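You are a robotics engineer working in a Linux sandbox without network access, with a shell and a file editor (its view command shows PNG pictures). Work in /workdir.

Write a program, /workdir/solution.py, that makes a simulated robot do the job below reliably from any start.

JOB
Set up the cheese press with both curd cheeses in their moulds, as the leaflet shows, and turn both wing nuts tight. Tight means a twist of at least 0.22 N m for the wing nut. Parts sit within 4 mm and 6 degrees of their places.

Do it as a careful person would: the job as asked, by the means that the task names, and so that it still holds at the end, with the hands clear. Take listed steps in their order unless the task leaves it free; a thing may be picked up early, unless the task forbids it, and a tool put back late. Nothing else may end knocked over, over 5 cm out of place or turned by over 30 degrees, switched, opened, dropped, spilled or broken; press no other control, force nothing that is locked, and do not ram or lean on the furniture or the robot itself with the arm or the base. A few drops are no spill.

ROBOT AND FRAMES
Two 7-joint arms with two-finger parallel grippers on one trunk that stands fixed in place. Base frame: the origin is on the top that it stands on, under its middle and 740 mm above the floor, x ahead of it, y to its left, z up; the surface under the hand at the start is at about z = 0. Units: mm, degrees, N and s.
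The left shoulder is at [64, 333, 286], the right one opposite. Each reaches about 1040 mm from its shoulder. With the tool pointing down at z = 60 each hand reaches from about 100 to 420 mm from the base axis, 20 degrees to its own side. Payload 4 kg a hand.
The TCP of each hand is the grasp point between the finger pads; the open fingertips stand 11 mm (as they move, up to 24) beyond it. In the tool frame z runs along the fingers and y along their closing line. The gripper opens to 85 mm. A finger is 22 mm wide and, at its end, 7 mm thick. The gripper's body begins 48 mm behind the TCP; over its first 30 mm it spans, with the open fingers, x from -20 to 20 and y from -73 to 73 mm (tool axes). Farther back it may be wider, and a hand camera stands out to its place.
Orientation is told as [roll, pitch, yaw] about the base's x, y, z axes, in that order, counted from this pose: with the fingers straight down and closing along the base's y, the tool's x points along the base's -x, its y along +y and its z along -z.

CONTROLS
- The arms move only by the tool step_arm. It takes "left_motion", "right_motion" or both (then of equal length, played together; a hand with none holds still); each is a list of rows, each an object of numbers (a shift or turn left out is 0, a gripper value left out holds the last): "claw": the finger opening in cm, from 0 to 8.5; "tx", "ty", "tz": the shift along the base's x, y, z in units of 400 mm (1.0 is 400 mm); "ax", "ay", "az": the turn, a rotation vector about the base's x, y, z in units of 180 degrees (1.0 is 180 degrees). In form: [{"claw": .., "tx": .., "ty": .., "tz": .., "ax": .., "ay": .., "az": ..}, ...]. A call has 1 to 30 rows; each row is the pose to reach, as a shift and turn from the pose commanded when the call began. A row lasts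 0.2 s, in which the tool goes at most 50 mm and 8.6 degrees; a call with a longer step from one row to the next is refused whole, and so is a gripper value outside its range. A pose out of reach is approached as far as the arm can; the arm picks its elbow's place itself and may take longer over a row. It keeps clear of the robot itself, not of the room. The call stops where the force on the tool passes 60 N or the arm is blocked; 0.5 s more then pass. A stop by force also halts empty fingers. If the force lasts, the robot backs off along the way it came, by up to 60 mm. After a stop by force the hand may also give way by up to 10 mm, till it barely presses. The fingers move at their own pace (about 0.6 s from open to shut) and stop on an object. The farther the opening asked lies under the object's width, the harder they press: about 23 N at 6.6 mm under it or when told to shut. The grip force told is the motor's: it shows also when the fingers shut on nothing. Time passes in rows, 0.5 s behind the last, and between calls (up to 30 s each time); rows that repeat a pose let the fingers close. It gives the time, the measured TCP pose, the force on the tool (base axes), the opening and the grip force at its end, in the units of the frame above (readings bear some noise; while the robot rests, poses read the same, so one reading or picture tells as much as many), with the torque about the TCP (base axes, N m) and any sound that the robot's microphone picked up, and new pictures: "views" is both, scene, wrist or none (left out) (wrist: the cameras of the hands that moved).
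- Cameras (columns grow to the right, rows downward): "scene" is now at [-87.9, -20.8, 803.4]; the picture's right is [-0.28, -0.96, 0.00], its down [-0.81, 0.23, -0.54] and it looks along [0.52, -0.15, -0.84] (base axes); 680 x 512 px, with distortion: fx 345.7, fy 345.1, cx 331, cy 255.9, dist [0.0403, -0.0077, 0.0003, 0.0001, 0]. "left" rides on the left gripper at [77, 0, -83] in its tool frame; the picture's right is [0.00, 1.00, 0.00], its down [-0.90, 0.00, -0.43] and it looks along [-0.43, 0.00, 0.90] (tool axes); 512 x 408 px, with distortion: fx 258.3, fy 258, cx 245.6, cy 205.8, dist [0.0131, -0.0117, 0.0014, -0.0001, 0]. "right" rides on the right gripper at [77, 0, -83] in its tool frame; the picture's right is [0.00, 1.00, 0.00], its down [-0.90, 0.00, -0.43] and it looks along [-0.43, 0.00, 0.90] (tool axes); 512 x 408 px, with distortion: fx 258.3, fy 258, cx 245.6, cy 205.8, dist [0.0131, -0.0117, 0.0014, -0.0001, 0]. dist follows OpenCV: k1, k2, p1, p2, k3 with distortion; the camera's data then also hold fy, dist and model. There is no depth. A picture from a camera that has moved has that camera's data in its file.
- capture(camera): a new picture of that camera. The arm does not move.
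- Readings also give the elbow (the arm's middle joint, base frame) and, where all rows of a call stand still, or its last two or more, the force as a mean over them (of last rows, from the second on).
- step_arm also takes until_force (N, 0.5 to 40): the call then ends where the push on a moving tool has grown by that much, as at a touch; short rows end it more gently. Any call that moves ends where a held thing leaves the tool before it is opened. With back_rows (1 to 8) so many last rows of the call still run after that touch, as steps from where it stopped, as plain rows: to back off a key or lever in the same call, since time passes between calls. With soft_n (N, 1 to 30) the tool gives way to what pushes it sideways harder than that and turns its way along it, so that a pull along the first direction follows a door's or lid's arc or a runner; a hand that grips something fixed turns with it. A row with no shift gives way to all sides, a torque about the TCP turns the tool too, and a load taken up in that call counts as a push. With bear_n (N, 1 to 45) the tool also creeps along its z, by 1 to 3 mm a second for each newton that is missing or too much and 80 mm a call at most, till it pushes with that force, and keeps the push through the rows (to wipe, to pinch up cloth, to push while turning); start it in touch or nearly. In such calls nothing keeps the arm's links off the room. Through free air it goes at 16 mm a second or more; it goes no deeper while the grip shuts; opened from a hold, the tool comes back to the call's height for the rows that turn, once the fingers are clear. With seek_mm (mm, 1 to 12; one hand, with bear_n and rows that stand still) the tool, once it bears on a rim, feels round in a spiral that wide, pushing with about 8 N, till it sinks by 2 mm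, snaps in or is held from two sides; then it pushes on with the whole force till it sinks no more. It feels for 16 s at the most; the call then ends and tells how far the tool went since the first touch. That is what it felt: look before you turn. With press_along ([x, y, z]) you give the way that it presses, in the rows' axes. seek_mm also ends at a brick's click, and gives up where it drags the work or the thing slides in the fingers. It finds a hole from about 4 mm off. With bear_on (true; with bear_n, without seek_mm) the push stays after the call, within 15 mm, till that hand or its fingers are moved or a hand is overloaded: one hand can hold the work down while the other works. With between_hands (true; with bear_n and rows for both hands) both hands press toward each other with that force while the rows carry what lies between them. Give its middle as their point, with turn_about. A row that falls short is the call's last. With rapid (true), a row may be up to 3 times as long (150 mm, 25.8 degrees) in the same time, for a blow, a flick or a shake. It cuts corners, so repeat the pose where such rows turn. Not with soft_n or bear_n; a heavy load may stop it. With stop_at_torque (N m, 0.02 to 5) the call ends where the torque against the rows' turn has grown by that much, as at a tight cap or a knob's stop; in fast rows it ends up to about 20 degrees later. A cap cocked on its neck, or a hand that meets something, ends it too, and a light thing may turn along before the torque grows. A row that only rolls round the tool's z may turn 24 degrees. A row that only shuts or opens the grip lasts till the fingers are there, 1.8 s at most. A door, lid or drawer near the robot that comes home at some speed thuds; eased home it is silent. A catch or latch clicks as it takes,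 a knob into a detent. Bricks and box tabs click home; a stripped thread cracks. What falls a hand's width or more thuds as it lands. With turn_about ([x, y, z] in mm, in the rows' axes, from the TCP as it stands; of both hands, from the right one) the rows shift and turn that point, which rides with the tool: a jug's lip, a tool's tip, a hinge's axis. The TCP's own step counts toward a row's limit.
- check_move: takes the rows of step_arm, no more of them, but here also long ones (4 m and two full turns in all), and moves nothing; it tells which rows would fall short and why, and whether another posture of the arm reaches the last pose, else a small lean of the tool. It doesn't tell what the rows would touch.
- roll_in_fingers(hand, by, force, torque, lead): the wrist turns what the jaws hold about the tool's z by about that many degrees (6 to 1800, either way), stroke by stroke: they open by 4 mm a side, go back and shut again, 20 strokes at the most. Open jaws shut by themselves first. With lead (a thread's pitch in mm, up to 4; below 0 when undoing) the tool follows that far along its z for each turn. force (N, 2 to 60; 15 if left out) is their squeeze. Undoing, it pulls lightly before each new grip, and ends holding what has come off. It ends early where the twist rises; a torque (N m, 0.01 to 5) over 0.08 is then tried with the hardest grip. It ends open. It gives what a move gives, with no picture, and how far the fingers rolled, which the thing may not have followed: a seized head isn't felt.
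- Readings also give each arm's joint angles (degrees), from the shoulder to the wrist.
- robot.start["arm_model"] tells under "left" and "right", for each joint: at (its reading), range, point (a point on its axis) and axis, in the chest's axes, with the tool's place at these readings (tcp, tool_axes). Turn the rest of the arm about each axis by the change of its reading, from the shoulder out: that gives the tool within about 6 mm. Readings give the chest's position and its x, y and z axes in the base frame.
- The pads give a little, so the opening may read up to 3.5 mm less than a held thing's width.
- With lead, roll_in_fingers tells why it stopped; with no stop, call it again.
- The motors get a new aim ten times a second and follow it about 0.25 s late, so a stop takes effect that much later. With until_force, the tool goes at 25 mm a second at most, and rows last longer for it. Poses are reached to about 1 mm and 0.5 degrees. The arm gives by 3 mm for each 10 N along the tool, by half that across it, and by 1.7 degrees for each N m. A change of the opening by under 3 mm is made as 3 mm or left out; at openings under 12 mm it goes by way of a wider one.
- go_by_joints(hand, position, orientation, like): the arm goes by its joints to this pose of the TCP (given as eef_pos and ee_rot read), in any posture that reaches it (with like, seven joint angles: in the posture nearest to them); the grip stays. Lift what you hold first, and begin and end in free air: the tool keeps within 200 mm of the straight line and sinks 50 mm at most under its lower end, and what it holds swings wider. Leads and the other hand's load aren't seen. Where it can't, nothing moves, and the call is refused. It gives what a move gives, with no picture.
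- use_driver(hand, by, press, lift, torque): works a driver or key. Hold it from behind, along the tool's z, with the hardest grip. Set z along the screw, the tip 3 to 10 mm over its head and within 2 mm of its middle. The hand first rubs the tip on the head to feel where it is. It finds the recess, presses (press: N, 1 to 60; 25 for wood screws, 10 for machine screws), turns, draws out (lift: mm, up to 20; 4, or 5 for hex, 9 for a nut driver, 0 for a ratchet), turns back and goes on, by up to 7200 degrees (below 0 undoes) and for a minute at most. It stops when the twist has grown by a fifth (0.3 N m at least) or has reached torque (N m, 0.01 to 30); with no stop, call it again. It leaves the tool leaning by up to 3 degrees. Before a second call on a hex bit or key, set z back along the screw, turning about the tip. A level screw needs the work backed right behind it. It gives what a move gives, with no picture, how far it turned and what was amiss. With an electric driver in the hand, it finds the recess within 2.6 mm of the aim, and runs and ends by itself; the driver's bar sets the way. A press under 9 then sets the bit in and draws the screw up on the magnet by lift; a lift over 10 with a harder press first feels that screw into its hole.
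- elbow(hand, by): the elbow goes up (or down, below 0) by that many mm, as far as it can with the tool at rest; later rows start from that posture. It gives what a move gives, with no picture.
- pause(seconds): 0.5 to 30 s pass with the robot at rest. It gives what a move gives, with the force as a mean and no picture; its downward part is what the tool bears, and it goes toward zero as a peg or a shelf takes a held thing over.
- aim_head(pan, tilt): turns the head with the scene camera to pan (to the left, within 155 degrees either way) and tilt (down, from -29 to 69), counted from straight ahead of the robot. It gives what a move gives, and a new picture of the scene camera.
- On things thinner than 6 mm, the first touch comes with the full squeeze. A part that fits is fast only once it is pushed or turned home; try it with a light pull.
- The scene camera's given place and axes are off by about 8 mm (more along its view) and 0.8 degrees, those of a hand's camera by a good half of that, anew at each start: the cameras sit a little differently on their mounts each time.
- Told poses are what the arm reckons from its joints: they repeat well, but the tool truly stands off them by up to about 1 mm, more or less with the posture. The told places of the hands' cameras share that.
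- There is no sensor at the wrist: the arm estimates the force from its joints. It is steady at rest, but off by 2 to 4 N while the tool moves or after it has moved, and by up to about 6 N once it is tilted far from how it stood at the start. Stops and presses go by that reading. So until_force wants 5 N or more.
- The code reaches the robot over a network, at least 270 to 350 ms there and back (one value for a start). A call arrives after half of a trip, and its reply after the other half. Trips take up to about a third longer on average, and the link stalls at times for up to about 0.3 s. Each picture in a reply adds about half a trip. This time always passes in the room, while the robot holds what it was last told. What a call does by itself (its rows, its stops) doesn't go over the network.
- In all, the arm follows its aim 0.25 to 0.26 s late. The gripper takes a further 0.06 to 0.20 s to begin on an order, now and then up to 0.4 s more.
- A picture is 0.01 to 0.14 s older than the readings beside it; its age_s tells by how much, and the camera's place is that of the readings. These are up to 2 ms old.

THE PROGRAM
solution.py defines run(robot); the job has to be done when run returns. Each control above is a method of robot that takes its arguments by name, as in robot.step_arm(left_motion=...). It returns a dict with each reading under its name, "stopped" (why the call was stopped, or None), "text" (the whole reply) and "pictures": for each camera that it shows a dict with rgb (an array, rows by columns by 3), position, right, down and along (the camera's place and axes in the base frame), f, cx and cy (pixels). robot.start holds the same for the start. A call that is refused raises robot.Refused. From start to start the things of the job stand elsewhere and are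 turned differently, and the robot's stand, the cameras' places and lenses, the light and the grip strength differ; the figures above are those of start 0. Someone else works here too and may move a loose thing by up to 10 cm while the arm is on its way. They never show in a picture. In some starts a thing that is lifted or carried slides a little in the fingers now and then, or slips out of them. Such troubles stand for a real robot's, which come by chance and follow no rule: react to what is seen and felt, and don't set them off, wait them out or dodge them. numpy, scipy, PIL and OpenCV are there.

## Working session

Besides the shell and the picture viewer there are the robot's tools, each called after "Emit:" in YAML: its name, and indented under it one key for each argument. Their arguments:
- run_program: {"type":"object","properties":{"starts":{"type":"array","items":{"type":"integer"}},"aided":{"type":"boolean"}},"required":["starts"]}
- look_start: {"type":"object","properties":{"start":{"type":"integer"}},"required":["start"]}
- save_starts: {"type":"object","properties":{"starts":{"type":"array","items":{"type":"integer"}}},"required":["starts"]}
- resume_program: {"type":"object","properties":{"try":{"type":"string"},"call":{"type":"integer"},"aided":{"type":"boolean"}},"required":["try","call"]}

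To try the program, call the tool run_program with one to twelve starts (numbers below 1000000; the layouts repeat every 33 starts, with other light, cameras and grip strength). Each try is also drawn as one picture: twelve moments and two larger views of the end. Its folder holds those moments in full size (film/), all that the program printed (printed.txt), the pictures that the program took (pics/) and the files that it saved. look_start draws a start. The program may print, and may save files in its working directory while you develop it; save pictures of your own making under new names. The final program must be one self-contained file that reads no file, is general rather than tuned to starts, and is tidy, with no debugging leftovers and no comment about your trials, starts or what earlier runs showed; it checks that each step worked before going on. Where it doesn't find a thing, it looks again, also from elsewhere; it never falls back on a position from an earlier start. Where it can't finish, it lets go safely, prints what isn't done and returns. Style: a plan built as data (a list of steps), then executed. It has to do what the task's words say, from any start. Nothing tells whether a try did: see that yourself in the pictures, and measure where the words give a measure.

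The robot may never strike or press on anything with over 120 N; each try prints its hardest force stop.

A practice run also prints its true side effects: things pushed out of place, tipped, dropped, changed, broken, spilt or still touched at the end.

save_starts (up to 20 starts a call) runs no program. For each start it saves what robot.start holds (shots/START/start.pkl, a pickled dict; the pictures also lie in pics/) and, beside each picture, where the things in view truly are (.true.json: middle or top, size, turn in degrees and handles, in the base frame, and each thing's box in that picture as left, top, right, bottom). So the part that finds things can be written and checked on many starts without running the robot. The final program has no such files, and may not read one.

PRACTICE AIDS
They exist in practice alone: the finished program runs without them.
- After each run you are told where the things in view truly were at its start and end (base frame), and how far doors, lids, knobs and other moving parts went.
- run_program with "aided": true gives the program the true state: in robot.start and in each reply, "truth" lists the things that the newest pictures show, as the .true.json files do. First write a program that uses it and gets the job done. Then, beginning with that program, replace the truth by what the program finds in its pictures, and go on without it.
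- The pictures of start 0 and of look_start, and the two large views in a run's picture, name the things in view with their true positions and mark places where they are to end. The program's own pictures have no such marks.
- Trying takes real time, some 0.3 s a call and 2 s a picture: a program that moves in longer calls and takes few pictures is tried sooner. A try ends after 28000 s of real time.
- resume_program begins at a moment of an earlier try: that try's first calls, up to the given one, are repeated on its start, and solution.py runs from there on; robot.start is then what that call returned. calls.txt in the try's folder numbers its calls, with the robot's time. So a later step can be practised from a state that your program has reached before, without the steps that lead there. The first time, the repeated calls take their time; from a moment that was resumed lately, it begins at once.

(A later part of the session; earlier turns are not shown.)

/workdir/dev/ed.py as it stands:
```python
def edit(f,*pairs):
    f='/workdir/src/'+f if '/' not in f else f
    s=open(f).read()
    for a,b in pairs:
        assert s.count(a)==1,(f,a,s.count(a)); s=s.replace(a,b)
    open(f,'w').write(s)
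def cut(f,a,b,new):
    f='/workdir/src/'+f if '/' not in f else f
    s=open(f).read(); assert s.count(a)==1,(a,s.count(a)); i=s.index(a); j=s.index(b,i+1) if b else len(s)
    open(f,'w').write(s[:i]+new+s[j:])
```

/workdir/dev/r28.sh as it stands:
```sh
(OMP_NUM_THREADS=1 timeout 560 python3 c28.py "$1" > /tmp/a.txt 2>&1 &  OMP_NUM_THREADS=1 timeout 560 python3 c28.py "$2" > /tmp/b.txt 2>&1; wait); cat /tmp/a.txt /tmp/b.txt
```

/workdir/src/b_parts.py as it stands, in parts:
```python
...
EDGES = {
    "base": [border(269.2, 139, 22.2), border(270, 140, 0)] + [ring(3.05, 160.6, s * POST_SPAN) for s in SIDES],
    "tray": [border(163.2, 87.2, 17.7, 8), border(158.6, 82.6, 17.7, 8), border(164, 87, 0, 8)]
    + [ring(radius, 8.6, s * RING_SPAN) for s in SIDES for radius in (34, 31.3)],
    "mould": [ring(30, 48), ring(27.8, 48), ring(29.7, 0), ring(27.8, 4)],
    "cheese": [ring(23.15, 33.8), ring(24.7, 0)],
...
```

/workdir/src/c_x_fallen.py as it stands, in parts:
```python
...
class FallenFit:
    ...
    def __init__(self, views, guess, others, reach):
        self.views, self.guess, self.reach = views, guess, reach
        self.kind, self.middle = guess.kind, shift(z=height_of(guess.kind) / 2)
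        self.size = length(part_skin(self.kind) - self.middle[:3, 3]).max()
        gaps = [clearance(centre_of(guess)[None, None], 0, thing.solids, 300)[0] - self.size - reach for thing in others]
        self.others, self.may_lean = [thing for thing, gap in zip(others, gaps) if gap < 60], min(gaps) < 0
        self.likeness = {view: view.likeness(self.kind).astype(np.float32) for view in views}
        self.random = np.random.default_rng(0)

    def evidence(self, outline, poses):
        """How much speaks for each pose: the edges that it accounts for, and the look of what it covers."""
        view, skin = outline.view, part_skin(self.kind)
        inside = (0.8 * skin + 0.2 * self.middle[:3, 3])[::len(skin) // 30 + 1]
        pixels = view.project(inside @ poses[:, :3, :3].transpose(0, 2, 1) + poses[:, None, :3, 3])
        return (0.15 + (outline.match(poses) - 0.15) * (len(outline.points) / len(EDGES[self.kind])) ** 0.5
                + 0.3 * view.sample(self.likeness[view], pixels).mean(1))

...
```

```bash
cd /workdir/dev; python3 - <<'E'
from ed import *
edit('c_x_fallen.py',('(len(outline.points) / len(EDGES[self.kind])) ** 0.5','(len(outline.points) / self.strokes) ** 0.5'),
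('''        self.likeness = {view''','''        self.strokes = 0.7 * sum(map(len, EDGES[self.kind]))
        self.likeness = {view'''))
E
bash r28.sh "[0,1,3,4,5,7,8,9,10,11,12,13]" "[14,15,16,17,18,19,23,25,26,27]" | sed 's/hints.*guesses//'; python3 -c "
import cv2,numpy as np
cv2.imwrite('../v/c28.png',np.vstack([cv2.imread('../v/c28_3.png'),cv2.imread('../v/c28_7.png')]))"
```

```text
0 mould [ 293. -209.   56.] 8 |  [('0.71', 2), ('0.64', 18), ('0.27', 134)] 17s | fit 0.69 [-0.1 -0.8 -0.4] tilt 8 11s
1 cheese [ 172. -197.   17.] 0 |  [('0.97', 0)] 1s | fit 0.94 [ 0.  -0.3  0. ] tilt 0 2s
3 wooden bar [ 383. -262.   38.] 145 |  [('0.64', 33), ('0.65', 37), ('0.62', 8)] 15s | fit 0.70 [-0.1  0.7 -3.9] tilt 12 9s
4 red bar [ 400. -295.    6.] 0 |  [('0.83', 1), ('0.83', 1), ('0.84', 1)] 18s | fit 0.74 [ 0.6 -0.2 -0. ] tilt 0 10s
5 wing nut [267. -47.  33.] 0 |  [('0.77', 2), ('0.43', 185), ('0.74', 2)] 19s | fit 0.74 [-0.1 -0.5  1.9] tilt 13 13s
7 wooden bar [ 494. -256.   16.] 5 |  [('1.04', 8), ('1.07', 2), ('1.07', 2)] 18s | fit 0.96 [ 0.9 -1.6 -0.5] tilt 3 11s
8 spring [ 270. -307.   12.] 0 |  [('0.63', 2), ('0.41', 249), ('0.38', 225)] 6s | fit 0.68 [ 0.2 -0.1 -0. ] tilt 0 2s
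9 spring [ 376. -199.   10.] 90 |  [('0.55', 6), ('0.26', 192), ('0.27', 104)] 6s | fit 0.55 [ 0.4 -0.1  0. ] tilt 90 2s
10 red bar [ 561. -399.    6.] 0 |  [('1.07', 2), ('1.05', 1), ('1.05', 1)] 19s | fit 0.97 [ 0.7 -1.5 -0. ] tilt 0 11s
11 wing nut [377. 161.   9.] 0 |  [('0.81', 2), ('0.32', 196), ('0.27', 364)] 13s | fit 0.75 [ 2.  -1.  -0.5] tilt 0 3s
12 wing nut [ 237. -141.   33.] 0 |  [('0.80', 3), ('0.36', 189), ('0.30', 198)] 20s | fit 0.67 [ 0.8 -0.2 -1.2] tilt 1 12s
13 spring [ 478. -474.   12.] 0 |  [('0.67', 2), ('0.41', 173), ('0.44', 218)] 6s | fit 0.66 [-0.1 -1.   0. ] tilt 0 2s
14 spring [ 421. -383.   10.] 90 |  [('0.50', 8), ('0.19', 83), ('0.31', 177)] 5s | fit 0.68 [ 7.6 -0.1  0. ] tilt 90 2s
15 red bar [ 566. -378.    6.] 0 |  [('1.01', 1), ('1.05', 2), ('1.02', 7)] 17s | fit 0.99 [ 0.3 -1.5 -0. ] tilt 0 11s
16 wing nut [365.  19.   9.] 90 |  [('0.34', 135), ('0.36', 144), ('0.74', 1)] 20s | fit 0.67 [-0.3 -0.6 -0.3] tilt 90 3s
17 wing nut [ 424. -213.   51.] 13 |  [('0.28', 107), ('0.46', 6), ('0.18', 161)] 19s | fit 0.44 [-0.1 -0.6  0.2] tilt 14 12s
18 tray [ 238. -106.   38.] 7 |  [('0.37', 39), ('0.84', 6), ('0.84', 4)] 27s | fit 0.90 [-0.8  0.1 -1.8] tilt 6 18s
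19 mould [324.  33.  30.] 90 |  [('0.92', 1), ('0.43', 127), ('0.45', 110)] 13s | fit 0.81 [-1.2 -0.2  0. ] tilt 90 3s
23 follower [305.  -2.  14.] 0 |  [('0.86', 1), ('0.51', 295)] 5s | fit 0.94 [-2.   0.3 -0. ] tilt 0 3s
25 wooden bar [ 394. -403.    8.] 0 |  [('1.13', 1), ('1.13', 1), ('1.13', 1)] 16s | fit 1.00 [-1.7  0.5 -0. ] tilt 0 11s
26 red bar [ 599. -426.    6.] 0 |  [('1.01', 1), ('1.01', 1), ('1.01', 1)] 10s | fit 0.99 [-1.1  0.8  0. ] tilt 0 2s
27 wing nut [171. -27.  33.] 90 |  [('0.48', 1), ('0.48', 4)] 12s | fit 0.56 [ 0.1  0.1 -0.5] tilt 91 12s
```

```bash
cd /workdir; wc -l src/*; cat src/a_geometry.py src/b_parts.py
```

```text
   208 src/a_geometry.py
   239 src/b_parts.py
   332 src/c_vision.py
    98 src/c_x_fallen.py
   146 src/d_arm.py
   251 src/e_motion.py
   162 src/f_scene.py
   605 src/g_job.py
    50 src/h_plan.py
  2091 total
"""Set up a cheese press as its leaflet shows and turn both wing nuts tight.

Every part is found in the pictures, measured again from close by before it is
gripped, measured in the fingers, set into its place under force guard and
checked there.  Lengths are in mm, angles in degrees, poses are 4 x 4 matrices.
"""
from dataclasses import dataclass, replace
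from functools import cached_property, lru_cache
from itertools import product
from operator import itemgetter

import cv2
import numpy as np
from scipy import ndimage
from scipy.optimize import least_squares
from scipy.sparse.csgraph import dijkstra
from scipy.spatial.transform import Rotation

first = itemgetter(0)


class Trouble(Exception):
    """Something did not go as planned."""


# ------------------------------------------------------------------ poses

def shift(x=0.0, y=0.0, z=0.0):
    pose = np.eye(4)
    pose[:3, 3] = x, y, z
    return pose


def turn(x=0.0, y=0.0, z=0.0):
    """The turn by a rotation vector."""
    pose = np.eye(4)
    pose[:3, :3] = Rotation.from_rotvec([x, y, z], degrees=True).as_matrix()
    return pose


def flat(x, y, yaw=0.0, z=0.0):
    return shift(x, y, z) @ turn(z=yaw)


def inverse(pose):
    return np.linalg.inv(pose)


def carry(pose, points):
    return points @ pose[:3, :3].T + pose[:3, 3]


def nudged(pose, change):
    """The pose shifted and turned about its own origin, along the outer axes."""
    result = turn(*change[3:]) @ pose
    result[:3, 3] = pose[:3, 3] + change[:3]
    return result


def difference(start, end):
    """The change that nudges one pose into another."""
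    spin = Rotation.from_matrix(end[:3, :3] @ start[:3, :3].T).as_rotvec(degrees=True)
    return np.r_[end[:3, 3] - start[:3, 3], spin]


def length(vectors):
    return np.sqrt(np.sum(np.square(vectors), axis=-1))


def unit(vectors):
    return vectors / np.maximum(length(vectors), 1e-9)[..., None]


def yaw_of(pose):
    return np.degrees(np.arctan2(pose[1, 0], pose[0, 0]))


def lean_of(pose):
    """The angle between the pose's z axis and the vertical, either way up."""
    return np.degrees(np.arccos(min(1.0, abs(pose[2, 2]))))


def apart(one, another):
    """The level distance of two poses."""
    return length(one[:2, 3] - another[:2, 3])


@dataclass
class Area:
    """A rectangle on the table."""
    frame: np.ndarray
    xs: tuple
    ys: tuple

    def grid(self, step):
        xs, ys = np.meshgrid(np.arange(*self.xs, step), np.arange(*self.ys, step))
        return carry(self.frame, np.c_[xs.ravel(), ys.ravel(), np.zeros(xs.size)])


# ------------------------------------------------------------------ solids

class Solid:
    """A block, or a cylinder along z that may have a bore, centred on `place`."""

    def __init__(self, half, place, is_round=False, bore=0.0):
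        self.half, self.place = np.array(half, float), place
        self.is_round, self.bore = is_round, bore
        self.girth = np.linalg.norm(self.half)

    @cached_property
    def back(self):
        return inverse(self.place)

    def moved(self, pose):
        return Solid(self.half, pose @ self.place, self.is_round, self.bore)

    def distance(self, points):
        """Signed distance of points from the surface."""
        local = np.abs(carry(self.back, points))
        if self.is_round:
            radial = np.hypot(local[..., 0], local[..., 1])
            side = radial - self.half[0]
            if self.bore:
                side = np.maximum(side, self.bore - radial)
            beyond = np.stack([side, local[..., 2] - self.half[2]], -1)
        else:
            beyond = local - self.half
        return length(np.maximum(beyond, 0)) + np.minimum(beyond.max(-1), 0)

    def hides(self, points, eye, skin=0.7):
        """Whether the solid, less a thin skin, stands between the points and the eye."""
        start = carry(self.back, points)
        way = carry(self.back, eye) - start
        way = np.where(np.abs(way) < 1e-9, 1e-9, way)
        half = np.maximum(self.half - skin, 0.05)
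        near, far = (-half - start) / way, (half - start) / way
        enter = np.maximum(np.minimum(near, far).max(-1), 0)
        leave = np.minimum(np.maximum(near, far).min(-1), 1)
        if not self.is_round:
            return enter < leave

        def within(radius):
            square = np.sum(way[:, :2] ** 2, -1)
            middle = -np.sum(start[:, :2] * way[:, :2], -1) / square
            spread = middle ** 2 - (np.sum(start[:, :2] ** 2, -1) - radius ** 2) / square
            spread = np.sqrt(np.maximum(spread, 0))
            return middle - spread, middle + spread

        front, rear = within(half[0])
        enter, leave = np.maximum(enter, front), np.minimum(leave, rear)
        if not self.bore:
            return enter < leave
        front, rear = within(self.bore + skin)
        return (enter < leave) & ((enter < front) | (rear < leave))

    def skin(self, spacing):
        """Points spread over the surface."""
        def steps(half):
            return np.linspace(-half, half, int(np.ceil(2 * half / spacing)) + 1)

        if self.is_round:
            radius = self.half[0]
            angles = np.linspace(0, 2 * np.pi, 4 * max(2, round(1.6 * radius / spacing)), endpoint=False)
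            local = np.array([(radius * np.cos(a), radius * np.sin(a), z)
                              for a in angles for z in steps(self.half[2])])
        else:
            local = np.array(list(product(*map(steps, self.half))))
            local = local[(np.abs(local) > self.half - 1e-6).any(1)]
        return carry(self.place, local)


def block(xs, ys, zs, pose=None):
    low, high = np.sort([xs, ys, zs]).T
    place = shift(*(low + high) / 2)
    return Solid((high - low) / 2, place if pose is None else pose @ place)


def slab(long, wide, z0, z1):
    return block((-long / 2, long / 2), (-wide / 2, wide / 2), (z0, z1))


def disc(radius, z0, z1, x=0.0, y=0.0, bore=0.0):
    return Solid((radius, radius, (z1 - z0) / 2), shift(x, y, (z0 + z1) / 2), True, bore)


def along(start, end):
    """The pose midway between two points whose z axis runs through both."""
    start, end = np.asarray(start, float), np.asarray(end, float)
    place = shift(*(start + end) / 2)
    place[:3, :3] = Rotation.align_vectors([end - start], [[0, 0, 1]])[0].as_matrix()
    return place


def rod(start, end, radius):
    return Solid((radius, radius, length(np.subtract(end, start)) / 2), along(start, end), True)


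def clearance(points, radii, solids, enough=40.0):
    """For each set of spheres (sets, spheres, 3), its least distance from the solids."""
    least = np.full(len(points), float(enough))
    radii = np.broadcast_to(radii, points.shape[1:2])
    low, high = points.min(0) - radii[:, None], points.max(0) + radii[:, None]
    for solid in solids:
        centre, reach = solid.place[:3, 3], np.abs(solid.place[:3, :3]) @ solid.half + enough
        near = ((low < centre + reach) & (high > centre - reach)).all(1)
        if near.any():
            least = np.minimum(least, (solid.distance(points[:, near]) - radii[near]).min(1))
    return least


# ------------------------------------------------------------------ the parts

SLAB_TOP, POST_TOP, POST_SPAN, RING_SPAN = 22.0, 161.0, 102.0, 40.0
SIDES = (-1, 1)
PINS = [(a * x, b * y) for x, y in ((87.6, 25), (55, 49.6)) for a in SIDES for b in SIDES]
LEAFLET_FACE = shift(0, -96, 4) @ turn(x=60)

SOLIDS = {
    "base": [slab(270, 140, 0, SLAB_TOP)]
    + [disc(4, SLAB_TOP, POST_TOP, s * POST_SPAN) for s in SIDES]
    + [disc(3.6, SLAB_TOP, 32, x, y) for x, y in PINS],
    "tray": [slab(164, 88, 0, 3)]
    + [block((-78, 78), (s * 41.3, s * 44), (0, 18)) for s in SIDES]
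    + [block((s * 79.3, s * 82), (-40, 40), (0, 18)) for s in SIDES]
    + [disc(34, 3, 8.6, s * RING_SPAN, bore=31.3) for s in SIDES],
    "mould": [disc(30, 0, 48, bore=27.8), disc(29, 0, 4)],
    "cheese": [disc(25.2, 1, 31.5), disc(23.2, 0, 34)],
    "follower": [disc(25.8, 0, 11), disc(13.8, 10, 28)],
    "wooden bar": [slab(244, 34, 0, 16)],
    "spring": [disc(10, 0, 24, bore=7.5)],
    "red bar": [slab(244, 28, 0, 12)],
    "wing nut": [disc(8.7, 0, 11, bore=4)]
    + [block((s * x0, s * x1), (-2.3, 2.3), zs) for s in SIDES for x0, x1, zs in ((8, 16, (4, 13)), (16, 22, (7, 17)))],
    "board": [slab(170, 80, 0, 10)],
    "leaflet": [block((-210, 210), (0, 302), (-8, 0), LEAFLET_FACE), block((-210, 210), (-80, 97), (0, 8))],
}


def strokes(*corners, spacing=3.0):
    """A line through the corners, cut into short pieces."""
    pieces = []
    for start, end in zip(corners, corners[1:]):
        points = np.linspace(start, end, int(np.ceil(length(np.subtract(end, start)) / spacing)) + 1)
        pieces.append(np.stack([points[:-1], points[1:]], 1))
    return np.vstack(pieces)


def ring(radius, z, x=0.0, y=0.0):
    count = max(14, int(2.1 * radius))
    angles = np.linspace(0, 2 * np.pi, count + 1)
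    points = np.c_[np.cos(angles), np.sin(angles), 0 * angles] * radius / np.cos(np.pi / count) + (x, y, z)
    return np.stack([points[:-1], points[1:]], 1)


def border(long, wide, z, corner=2.0):
    """The four sides of a level rectangle, without its corners."""
    x, y = long / 2, wide / 2
    return np.vstack([strokes((corner - x, s * y, z), (x - corner, s * y, z), spacing=4) for s in SIDES]
                     + [strokes((s * x, corner - y, z), (s * x, y - corner, z)) for s in SIDES])


WING = np.array([(9, 0, 11.4), (18.2, 0, 17.4), (22.8, 0, 14.9), (22.8, 0, 9.8), (18.5, 0, 5.2), (9, 0, 2.6)])
EDGES = {
    "base": [border(269.2, 139, 22.2), border(270, 140, 0)] + [ring(3.05, 160.6, s * POST_SPAN) for s in SIDES],
    "tray": [border(163.2, 87.2, 17.7, 8), border(158.6, 82.6, 17.7, 8), border(164, 87, 0, 8)]
    + [ring(radius, 8.6, s * RING_SPAN) for s in SIDES for radius in (34, 31.3)],
    "mould": [ring(30, 48), ring(27.8, 48), ring(29.7, 0), ring(27.8, 4)],
    "cheese": [ring(23.15, 33.8), ring(24.7, 0)],
    "follower": [ring(25.6, 0.8), ring(25.3, 11), ring(13.3, 27.8)],
    "wooden bar": [border(244, 34, 15.7), border(244, 34, 0)] + [ring(4.85, 15.7, s * POST_SPAN) for s in SIDES],
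    "spring": [ring(9.6, z) for z in (0.4, 6, 12, 18, 23.6)] + [ring(7.7, z) for z in (0.2, 23.8)],
    "red bar": [border(244, 28, 11.6), border(244, 28.4, 0)] + [ring(4.85, 11.6, s * POST_SPAN) for s in SIDES],
    "wing nut": [ring(radius, z) for radius in (8.6, 3.95) for z in (0, 10.8)]
    + [strokes(*WING * (s, 1, 1) + (0, 2.25 * t, 0)) for s in SIDES for t in SIDES],
    "board": [border(170, 80, 10), border(170, 80, 0)],
    "leaflet": [carry(LEAFLET_FACE @ shift(y=150), border(420, 300, 0))[::2]],
}
FLANKS = {
    "base": [(3.9, 24, 158, s * POST_SPAN, 0) for s in SIDES] + [(3.6, 23, 28, x, y) for x, y in PINS],
    "mould": [(30.1, 0, 48, 0, 0)],
    "cheese": [(25.5, 3, 31, 0, 0)],
    "follower": [(25.8, 0, 10, 0, 0), (13.9, 11, 27, 0, 0)],
    "spring": [(9.8, 0, 23, 0, 0)],
    "wing nut": [(8.6, 0, 10, 0, 0)],
}


def edges_of(kind, eye):
    """The sharp edges of a part, and the flanks of its cylinders as seen from the eye."""
    edges = list(EDGES[kind])
    for radius, z0, z1, x, y in FLANKS.get(kind, ()):
        distance = np.hypot(eye[0] - x, eye[1] - y)
        if distance > radius:
            for angle in np.arctan2(eye[1] - y, eye[0] - x) + np.arccos(radius / distance) * np.array(SIDES):
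                foot = np.array([x + radius * np.cos(angle), y + radius * np.sin(angle), 0])
                edges.append(strokes(foot + (0, 0, z0), foot + (0, 0, z1)))
    return np.vstack(edges)


ANY_TURN, HALF_TURNS = tuple(range(0, 360, 15)), (0, 180)
ROUND, BARS = ("mould", "cheese", "follower", "spring"), ("wooden bar", "red bar")


@dataclass(frozen=True)
class Looks:
    """How a kind of thing is picked out in a picture."""
    count: int
    colour: tuple       # brightness, redness and yellowness against the table; None: grey and rich in edges
    face: tuple         # length, width and height of the face that shows it; no length: a disc
    hint: float = 0.25  # the least likeness of that face over its surroundings
    match: float = 0.45  # the least agreement of its outline with the picture


LOOKS = {
    "leaflet": Looks(1, (1.45, 0.0, 0.01), (420, 300, 0), 0.2, 0.45),
    "base": Looks(1, (1.55, 0.0, 0.0), (270, 140, 22), 0.25, 0.5),
    "board": Looks(1, (0.56, 0.33, 0.2), (170, 80, 10), 0.25, 0.43),
    "tray": Looks(1, (0.72, -0.35, -0.56), (164, 88, 10)),
    "wooden bar": Looks(1, (1.15, 0.24, 0.3), (244, 34, 14), 0.25, 0.58),
    "red bar": Looks(1, (0.8, 1.1, 0.02), (244, 28, 10), 0.25, 0.55),
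    "cheese": Looks(2, (1.7, 0.04, 0.24), (0, 50, 34), 0.25, 0.38),
    "follower": Looks(2, (1.1, 0.24, 0.3), (0, 52, 14)),
    "mould": Looks(2, None, (0, 66, 40), 0.13, 0.5),
    "wing nut": Looks(2, (0.67, 0.22, 0.46), (0, 20, 9), 0.25, 0.32),
    "spring": Looks(2, None, (0, 22, 15), 0.28, 0.3),
}
SEARCH_ORDER = (("leaflet",), ("base",), ("board", "tray", "wooden bar", "red bar"), ("cheese", "follower"),
                ("mould", "wing nut"), ("spring",))


@dataclass(frozen=True)
class Tumble:
    """How a kind of part may lie after a fall; it is tilted about its x axis, sloped about y, and then turned."""
    lying: tuple        # the tilts at which it rests on a level top
    tilts: tuple        # those that it may have where it leans on something
    slopes: tuple = (0,)
    turns: tuple = range(0, 360, 20)
    alike: tuple = ()   # the kinds that it could be mistaken for
    match: float = 0.4  # the least agreement of its outline with the pictures


TUMBLES = {
    "tray": Tumble((0,), (-12, 0, 12), (0,), range(0, 180, 8)),
    "mould": Tumble((0, 90, 180), range(0, 181, 20), alike=("leaflet", "spring")),
    "cheese": Tumble((0, 90), range(0, 91, 18), alike=("leaflet",)),
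    "follower": Tumble((0, 90, 124.5, 180), range(0, 181, 20), alike=("leaflet", "wooden bar")),
    "wooden bar": Tumble((0, 90), range(0, 180, 45), range(-36, 37, 9), (-6, 0, 6), ("follower",)),
    "spring": Tumble((0, 90), range(0, 91, 22), alike=("leaflet", "mould")),
    "red bar": Tumble((0, 90), range(0, 180, 45), range(-36, 37, 9), (-6, 0, 6)),
    "wing nut": Tumble((0, 90, 135), range(0, 181, 30), (-25, 0, 25), alike=("leaflet", "follower")),
}


@dataclass(frozen=True)
class Grip:
    """A way for the fingers to take a kind of part."""
    width: float                # of the part between the pads
    asked: float                # the opening asked for; the smaller, the harder the squeeze
    tips: float                 # height of the fingertips over the part's foot
    spot: tuple = (0, 0, 0)     # where on the part they close, and how they are turned
    toll: float = 0.0           # how much less it is liked than the best one
    firm: bool = True           # whether it will do for setting the part into the press


BAR_SPOTS = (((-15, 0, 0), 0), ((-60, 0, 0), 3), ((55, 0, 0), 3))
GRIPS = {
    "tray": [Grip(2.7, 0, 6, (0, s * 42.6, 0)) for s in SIDES]
    + [Grip(2.7, 0, 6, (s * 80.6, 0, 90), 3, False) for s in SIDES],
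    "mould": [Grip(60, 55.5, 25)],
    "cheese": [Grip(51, 48.3, 15)],
    "follower": [Grip(28, 20, 13.5)],
    "wooden bar": [Grip(34, 20, 3, *spot) for spot in BAR_SPOTS],
    "spring": [Grip(20, 14.5, 5)],
    "red bar": [Grip(28, 14, 2.5, *spot) for spot in BAR_SPOTS],
    "wing nut": [Grip(17.4, 0, 2.5, (0, 0, yaw), abs(yaw) / 12) for yaw in (0, 20, -20)]
    + [Grip(45, 30, 7, (0, 0, 90 + yaw), 1 + abs(yaw) / 12, False) for yaw in (0, 15, -15)],
}


@dataclass(eq=False)
class Thing:
    kind: str
    pose: np.ndarray
    range: float = np.inf   # from how far it was last measured
    sure: bool = True       # whether a picture has shown it beyond doubt

    @property
    def solids(self):
        return [solid.moved(self.pose) for solid in SOLIDS[self.kind]]

    @property
    def skin(self):
        return carry(self.pose, part_skin(self.kind))

    def overlaps(self, another):
        """Whether both cannot lie there; a cheese may lie on the board."""
        if {self.kind, another.kind} == {"board", "cheese"}:
            return False
        return any(footprint(one.kind).moved(one.pose).distance(two.skin).min() < -5
                   for one, two in ((self, another), (another, self))) or length(centre_of(self) - centre_of(another)) < 12


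def solids_of(things):
    return [solid for thing in things for solid in thing.solids]


@lru_cache(maxsize=None)
def part_skin(kind, spacing=11):
    return np.vstack([solid.skin(spacing) for solid in SOLIDS[kind]])


@lru_cache(maxsize=None)
def height_of(kind):
    return part_skin(kind)[:, 2].max()


@lru_cache(maxsize=None)
def footprint(kind):
    """An upright solid that stands where a thing covers the table."""
    long, wide = 2 * np.abs(part_skin(kind)[:, :2]).max(0)
    return disc(long / 2, -10, 60) if kind in ROUND else slab(long, wide, -10, 60)


def centre_of(thing):
    return carry(thing.pose, np.array([0, 0, height_of(thing.kind) / 2]))


def resting(kind, place, tilt=0.0):
    """The pose of a part that is tilted about its middle and rests on a level pose."""
    pose = turn(x=tilt) @ shift(z=-height_of(kind) / 2)
    return place @ shift(z=-carry(pose, part_skin(kind))[:, 2].min()) @ pose


def unsupported(thing, others):
    """Whether a cheese is posed otherwise than it would lie there: on the table, on the board, or on its edge."""
    if thing.kind != "cheese":
        return False
    gap = min((footprint("board").moved(near.pose).distance(centre_of(thing)) for near in others if near.kind == "board"),
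              default=np.inf)
    if lean_of(thing.pose) > 5:
        return not -3 < gap < 28
    return gap > 4 if thing.pose[2, 3] > 5 else gap < 20


def trusted(things):
    """Those that count when another thing is measured."""
    return [thing for thing in things if thing.sure or thing.kind == "board"]
```

```bash
cd /workdir; cat src/c_vision.py
```

```text
# ------------------------------------------------------------------ measuring in pictures

class View:
    """A picture, the place of its camera, and the solids of the robot that may screen things."""

    def __init__(self, picture, mount=np.eye(4), screens=()):
        self.told = shift(*picture["position"])
        self.told[:3, :3] = Rotation.from_matrix(
            np.transpose([picture["right"], picture["down"], picture["along"]])).as_matrix()
        self.pose, self.screens = self.told @ mount, list(screens)
        self.focal, self.centre = np.array([picture["f"], picture["fy"]]), np.array([picture["cx"], picture["cy"]])
        self.distortion = np.array(picture["dist"], float)
        self.rgb = cv2.GaussianBlur(np.asarray(picture["rgb"], np.float32), (0, 0), 0.6)

    @property
    def eye(self):
        return self.pose[:3, 3]

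    def project(self, points, pose=None):
        """Pixels of points; those far outside the picture go to a place where nothing is sampled."""
        local = carry(inverse(self.pose) if pose is None else pose, points)
        x, y = np.moveaxis(local[..., :2] / np.maximum(local[..., 2:], 1e-3), -1, 0)
        k1, k2, p1, p2, k3 = self.distortion
        square = x * x + y * y
        swell = 1 + square * (k1 + square * (k2 + square * k3))
        pixels = np.stack([x * swell + 2 * p1 * x * y + p2 * (square + 2 * x * x),
                           y * swell + 2 * p2 * x * y + p1 * (square + 2 * y * y)], -1)
        return np.where(square[..., None] < 2.8, pixels * self.focal + self.centre, -99.0)

    def frames(self, pixels, margin=3):
        return ((pixels > margin) & (pixels < np.array(self.rgb.shape[1::-1]) - 1 - margin)).all(-1)

    def shows(self, points, solids=()):
        """Whether the points lie in the picture with nothing known in front of them."""
        return self.frames(self.project(points)) & ~self.hidden(points, [*self.screens, *solids])

    def hidden(self, points, solids):
        hidden = np.zeros(len(points), bool)
        if solids and len(points):
            middle = points.mean(0)
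            centres = np.array([solid.place[:3, 3] for solid in solids])
            way = np.linspace(self.eye, middle, 30)
            slack = length(centres[:, None] - way).min(1) - length(points - middle).max() - length(way[1] - way[0])
            for solid, spare in zip(solids, slack):
                if spare < solid.girth:
                    hidden |= solid.hides(points, self.eye)
        return hidden

    @staticmethod
    def sample(image, pixels):
        spots = pixels.reshape(-1, 2).astype(np.float32)
        sheet = np.resize(spots, (len(spots) // 1024 + 1, 1024, 2))
        values = cv2.remap(image, sheet, None, cv2.INTER_LINEAR).reshape(-1, *image.shape[2:])
        return values[:len(spots)].reshape(*pixels.shape[:-1], *image.shape[2:])

    @cached_property
    def faint(self):
        """For each pixel, the slope below which an edge is lost in the grain."""
        grey = self.rgb.mean(2)
        grain = np.median(np.abs(cv2.Sobel(self.rgb, -1, 1, 0) / 8))
        return 0.6 + 2.2 * grain + 0.012 * cv2.blur(grey, (7, 7))

    @cached_property
    def ridges(self):
        """The direction of the edges as a doubled angle, of length one where they are clear."""
        across, down = (cv2.Sobel(self.rgb, -1, *order) / 8 for order in ((1, 0), (0, 1)))
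        xx, yy, xy = (cv2.GaussianBlur(part.mean(2), (0, 0), 0.6) for part in (across ** 2, down ** 2, across * down))
        return np.dstack([xx - yy, 2 * xy]) / (xx + yy + (1.5 * self.faint) ** 2)[..., None]

    def clear_of(self, solids):
        """For each pixel, whether it is well clear of these solids and of the robot."""
        rows, columns = self.rgb.shape[:2]
        pixels = np.mgrid[2:rows:4, 2:columns:4][::-1].transpose(1, 2, 0)
        rays = np.c_[((pixels - self.centre) / self.focal).reshape(-1, 2), np.ones(pixels[..., 0].size)]
        rays /= 1 + self.distortion[0] * np.sum(rays[:, :2] ** 2, 1)[:, None] * (1, 1, 0)
        hidden = self.hidden(carry(self.pose, 1500 * rays), self.screens + solids).reshape(pixels.shape[:2])
        return cv2.resize(ndimage.binary_dilation(hidden, iterations=2).astype(np.float32), (columns, rows)) < 0.5

    def discount(self, things):
        """Play down the edges that known things account for; gives for each pixel whether it is clear of them."""
        marks = np.zeros(self.rgb.shape[:2], np.uint8)
        for thing in things:
            outline = Outline(self, thing, [near for near in things if near is not thing])
            cv2.polylines(marks, np.round(self.project(carry(thing.pose, outline.strokes))).astype(np.int32), False, 1, 3)
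        self.ridges = self.ridges * np.where(marks, 0.3, 1).astype(np.float32)[..., None]
        return marks == 0

    def balance(self, ground, solids=()):
        """Take colours against that of the table, which most of the given points show."""
        shown = ground[self.shows(ground, solids)]
        table = np.median(self.sample(self.rgb, self.project(shown)) if len(shown) > 20 else self.rgb.reshape(-1, 3), 0)
        red, green, blue = np.moveaxis((self.rgb + 2) / (table + 2), -1, 0)
        mean = (red + green + blue) / 3
        self.hues = np.dstack([np.log(mean), (red - green) / mean, (green - blue) / mean])

    def likeness(self, kind):
        """For each pixel, from 0 to 1, how much it looks like that kind of thing."""
        colour = LOOKS[kind].colour
        if colour is None:
            grey = length(cv2.GaussianBlur(self.hues[..., 1:], (0, 0), 2)) < 0.15
            return cv2.GaussianBlur(length(self.ridges) ** 2 * grey, (0, 0), 1.5)
        leeway = 0.055 + 0.22 * length(np.array(colour[1:]))
        spread = np.array([0.4 if leeway > 0.08 else 0.3, leeway, leeway])
        return np.exp(-0.5 * length((self.hues - (np.log(colour[0]), *colour[1:])) / spread) ** 2)


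class Outline:
    """The edges of a thing that a view should show."""

    def __init__(self, view, thing, others=()):
        self.view, self.thing = view, thing
        strokes = edges_of(thing.kind, carry(inverse(thing.pose), view.eye))
        middles = carry(thing.pose, strokes.mean(1))
        facing = ~view.hidden(middles, thing.solids)
        self.strokes = strokes[facing & view.shows(middles, solids_of(others))]
        self.points = self.strokes.mean(1)
        self.share = len(self.points) / max(facing.sum(), 1)

    def trace(self, poses):
        """Pixels, normals and lengths of the strokes, with the thing at these poses."""
        ends = self.view.project(np.einsum("...ij,nkj->...nki", poses[..., :3, :3], self.strokes)
                                 + poses[..., None, None, :3, 3])
        run = ends[..., 1, :] - ends[..., 0, :]
        return ends.mean(-2), unit(run[..., ::-1] * [1, -1]), np.minimum(length(run), 4.0)

    def match(self, poses):
        """How well the picture's edges follow the outline at each pose, up to 1."""
        pixels, normals, lengths = self.trace(poses)
        x, y = np.moveaxis(normals, -1, 0)
        agreement = np.sum(self.view.sample(self.view.ridges, pixels) * np.stack([x * x - y * y, 2 * x * y], -1), -1)
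        return np.sum(agreement * lengths, -1) / (lengths.sum(-1) + 10)

    def snap(self, pose, reach):
        """For each stroke the likeliest edge within reach: its pixel, the normal and a weight."""
        pixels, normals, lengths = self.trace(pose)
        offsets = np.arange(-reach - 1.0, reach + 1.01, 0.5)
        tangents = normals[:, ::-1] * [1, -1]
        spots = pixels[:, None] + offsets[:, None] * normals[:, None]
        profile = np.mean([self.view.sample(self.view.rgb, spots + side * tangents[:, None]) for side in (-1, 0, 1)], 0)
        slope = length(profile[:, 2:] - profile[:, :-2]) / np.sqrt(3)
        before, middle, after = slope[:, :-2], slope[:, 1:-1], slope[:, 2:]
        clear = middle ** 2 / (middle ** 2 + (1.5 * self.view.sample(self.view.faint, pixels)[:, None] + 1e-3) ** 2)
        merit = np.where((middle >= before) & (middle > after), clear * middle ** 0.3, 0)
        best = np.argmax(merit * np.exp(-(offsets[2:-2] / reach) ** 2 * 1.5), 1)
        pick = np.arange(len(best)), best
        bend = np.minimum(before[pick] + after[pick] - 2 * middle[pick], -1e-6)
        found = offsets[2:-2][best] + np.clip(0.25 * (before[pick] - after[pick]) / bend, -0.25, 0.25)
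        return pixels + found[:, None] * normals, normals, (merit[pick] > 0) * clear[pick] * np.sqrt(lengths / 4)


def adjust(outlines, place, spread, reaches=(3.0, 2.0, 1.5)):
    """The change, expected within `spread`, that lays outlines on the edges of their pictures.

    `place(change)` gives for each outline the poses of its camera and of its thing.
    """
    spread = np.array(spread, float)
    change = np.zeros(len(spread))

    def misses(change):
        return np.concatenate([
            np.sum((outline.view.project(outline.points, inverse(camera) @ pose) - pixels) * normals, 1)
            for outline, (camera, pose), (pixels, normals, _) in zip(outlines, place(change), edges)])

    for reach in reaches:
        edges = [outline.snap(outline.view.pose @ inverse(camera) @ pose, reach)
                 for outline, (camera, pose) in zip(outlines, place(change))]
        trust = np.concatenate([weights for _, _, weights in edges]) ** 2
        miss = misses(change)
        rates = np.transpose([(misses(change + 0.01 * step) - miss) / 0.01 for step in np.eye(len(spread))])
        step = np.zeros(len(spread))
        for _ in range(8):
            weights = trust / (1 + ((miss + rates @ step) / (0.25 * reach)) ** 2) ** 2
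            step = -np.linalg.solve(rates.T * weights @ rates + np.diag(0.5 / spread ** 2),
                                    rates.T * weights @ miss + 0.5 * change / spread ** 2)
        change = change + step
    return change


def spread_out(pose, reach, step, turns=(0,)):
    """Poses on a level grid round the given one."""
    steps = np.arange(-(reach // step), reach // step + 0.5) * step
    poses = np.array([nudged(pose, np.array([0, 0, 0, 0, 0, angle])) for angle in turns])
    poses = np.repeat(poses[:, None], len(steps) ** 2, 1)
    poses[..., :2, 3] += np.array(list(product(steps, steps)))
    return poses.reshape(-1, 4, 4)


def refine(view, things, others, spread, frame=None, reaches=(3.0, 2.0, 1.5)):
    """The common move that lays things on their edges; its spread is told in the axes of `frame`."""
    frame = things[0].pose if frame is None else frame
    outlines = [Outline(view, thing, [near for near in (*things, *others) if near is not thing]) for thing in things]

    def move(change):
        return frame @ nudged(np.eye(4), change) @ inverse(frame)

    def place(change):
        return [(view.pose, move(change) @ thing.pose) for thing in things]

    return move(adjust(outlines, place, spread, reaches))


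def fit(view, kind, guesses, others, reach, twist=3.0):
    """How well a thing's outline can follow the picture near one of the guesses, and its pose then."""
    def spun(pose):
        return kind not in ROUND or lean_of(pose) > 45

    def best_near(guess):
        turns = np.linspace(-twist, twist, 5) if spun(guess) else [0]
        return best_of(guess, spread_out(guess, reach, max(reach / 9, 1), turns))

    def best_of(guess, poses):
        matches = Outline(view, Thing(kind, guess), others).match(poses)
        pose = poses[matches.argmax()]
        return matches.max() - 0.17 * unsupported(Thing(kind, pose), others), pose

    def polished(pose):
        spread = (3, 3, 1.5, 4, 4, 0.01) if 5 < lean_of(pose) < 45 else (3, 3, 0.3, 0.01, 0.01, 3 if spun(pose) else 0.01)
        return refine(view, [Thing(kind, pose)], others, spread, shift(*pose[:3, 3])) @ pose

    poses = [polished(pose) for _, pose in sorted(map(best_near, guesses), key=first, reverse=True)[:3]]
    if kind in BARS:
        poses.append(polished(best_of(poses[0], poses[0] @ [shift(x) for x in np.arange(-100, 101, 1.25)])[1]))
    pose = max((best_of(pose, pose[None]) for pose in poses), key=first)[1]
    return Outline(view, Thing(kind, pose), others).match(pose), pose


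def attitudes(thing, eye):
    """The poses that a thing may have which looks from the eye to be about where it is."""
    poses = [np.eye(4)]
    if thing.kind == "wing nut":
        poses += [turn(z=yaw) for yaw in range(30, 180, 30)]
    if thing.kind == "cheese":
        poses += [shift(z=height_of("board"))] + [resting("cheese", turn(z=yaw), 17) for yaw in range(0, 360, 30)]
    sight_line, yaw = centre_of(thing) - eye, 0 if thing.kind in ROUND else yaw_of(thing.pose)
    return [flat(*(eye + sight_line * (height - eye[2]) / sight_line[2])[:2], yaw) @ pose
            for pose in poses for height in [centre_of(Thing(thing.kind, pose))[2]]]


def probes(kind):
    """Points that lie on the face of a thing, and points that lie round it."""
    long, wide, height = LOOKS[kind].face
    margin = 5 + wide / 20
    if not long:
        return [ring(radius, height)[:, 0][::max(1, int(radius / 9))] for radius in (0.33 * wide, 0.5 * wide + 12)]
    frame = LEAFLET_FACE @ shift(y=wide / 2) if kind == "leaflet" else shift(z=height)
    rims = [border(long + grow, wide + grow, 0)[:, 0] for grow in (-2 * margin, 2 * margin)]
    return [carry(frame, rim[::len(rim) // 24]) for rim in rims]


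def spot(view, kind, area, clear, demand=1.0, count=6):
    """The places at which the clear part of a picture suggests such a thing, with how strongly it does."""
    long, wide, height = LOOKS[kind].face
    places = area.grid(2.5 + np.sqrt(max(long, wide) * wide) / 18)
    places = places[view.frames(view.project(places + (0, 0, height)))]
    if not len(places):
        return []
    sheet = np.dstack([view.likeness(kind) * clear, clear]).astype(np.float32)
    turns, rims = np.arange(-180, 1, 6) if long else [0], probes(kind)
    means = np.array([[view.sample(sheet, view.project(places[:, None] + carry(turn(z=yaw), rim))).mean(1)
                       for rim in rims] for yaw in turns])
    likeness, share = means[..., 0] / (means[..., 1] + 0.05), means[..., 1]
    scores = (likeness[:, 0] - likeness[:, 1]) * (share[:, 0] > 0.45) * (share[:, 1] > 0.3)
    if kind == "leaflet":
        scores *= [unit(view.eye - places)[:, :2] @ turn(z=yaw)[:2, 1] < -0.35 for yaw in turns]
    best, spots = scores.max(0), []
    while best.max() > demand * LOOKS[kind].hint and len(spots) < count:
        index = best.argmax()
        spots.append((best[index], flat(*places[index, :2], turns[scores[:, index].argmax()])))
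        best[length(places - places[index]) < 15 + 0.15 * max(long, 4 * wide)] = 0
    return spots


def judged(view, kind, pose, match):
    """A thing as a picture shows it; from afar, a strip of floor can pass for the board."""
    distance = length(pose[:3, 3] - view.eye)
    return Thing(kind, pose, distance, match > LOOKS[kind].match + 0.13 and (kind != "board" or distance < 300))


def find(view, kinds, known, area):
    """The things of these kinds that a picture shows in an area, besides the known ones; the plain ones first."""
    found = []
    for group in ([kind for kind in group if kind in kinds] for group in SEARCH_ORDER):
        others = trusted(known + found)
        cover = solids_of(thing for thing in others if thing.sure and (thing.kind != "board" or "wooden bar" in group))
        clear, fits = view.clear_of(cover) if group else None, []
        for kind in group:
            for _, place in spot(view, kind, area, clear):
                reach, twist = 9 + LOOKS[kind].face[1] / 12, 12 if kind == "wing nut" else 5
                match, pose = fit(view, kind, attitudes(Thing(kind, place), view.eye), others, reach, twist)
                fits.append((match, judged(view, kind, pose, match)))
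        for match, thing in sorted(fits, key=first, reverse=True):
            share = Outline(view, thing, others).share
            trace("    candidate", thing.kind, thing.pose[:3, 3], match, share)
            rivals = [near for near in known + found if (near.sure or near in found) and thing.overlaps(near)]
            if (match > LOOKS[thing.kind].match and share > (0.5 if thing.kind == "leaflet" else 0.7)
                    and not any(near.sure or not thing.sure for near in rivals)):
                found = [near for near in found if near not in rivals] + [thing]
    return found


def is_printed(view, leaflet):
    """Whether what was taken for the leaflet is full of drawings, which a corner of the table is not."""
    points = carry(leaflet.pose, Area(LEAFLET_FACE, (-190, 191), (20, 290)).grid(20))
    return length(view.sample(view.ridges, view.project(points[view.shows(points)]))).mean() > 0.25


def find_mount(views, seen):
    """How a camera sits off its told place, from the poses of the base as several views gave them.

    Returns that, the base's true pose, and how well each view then shows it.
    """
    start = flat(*seen[-1][:2, 3], yaw_of(seen[-1]))
    marks = np.array(list(product((-100, 100), (-50, 50), (20, 100))), float)

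    def place(change):
        mount, base = nudged(np.eye(4), change[:6]), nudged(start, np.r_[change[6:8], 0, 0, 0, change[8]])
        return [(view.told @ mount, base) for view in views]

    def misses(change):
        return np.concatenate([(carry(inverse(camera) @ base, marks) - carry(inverse(view.pose) @ pose, marks)).ravel()
                               for (camera, base), view, pose in zip(place(change), views, seen)] + [0.1 * change[:6]])

    change = least_squares(misses, np.zeros(9), loss="soft_l1").x
    for _ in range(3):
        for view, (camera, base) in zip(views, place(change)):
            view.pose = camera
        outlines = [Outline(view, Thing("base", base)) for view in views]
        change = change + adjust(outlines, lambda more: place(change + more), (5, 5, 5, 1, 1, 0.1, 5, 5, 2))
    base = place(change)[0][1]
    return nudged(np.eye(4), change[:6]), base, [outline.match(base) for outline in outlines]
```

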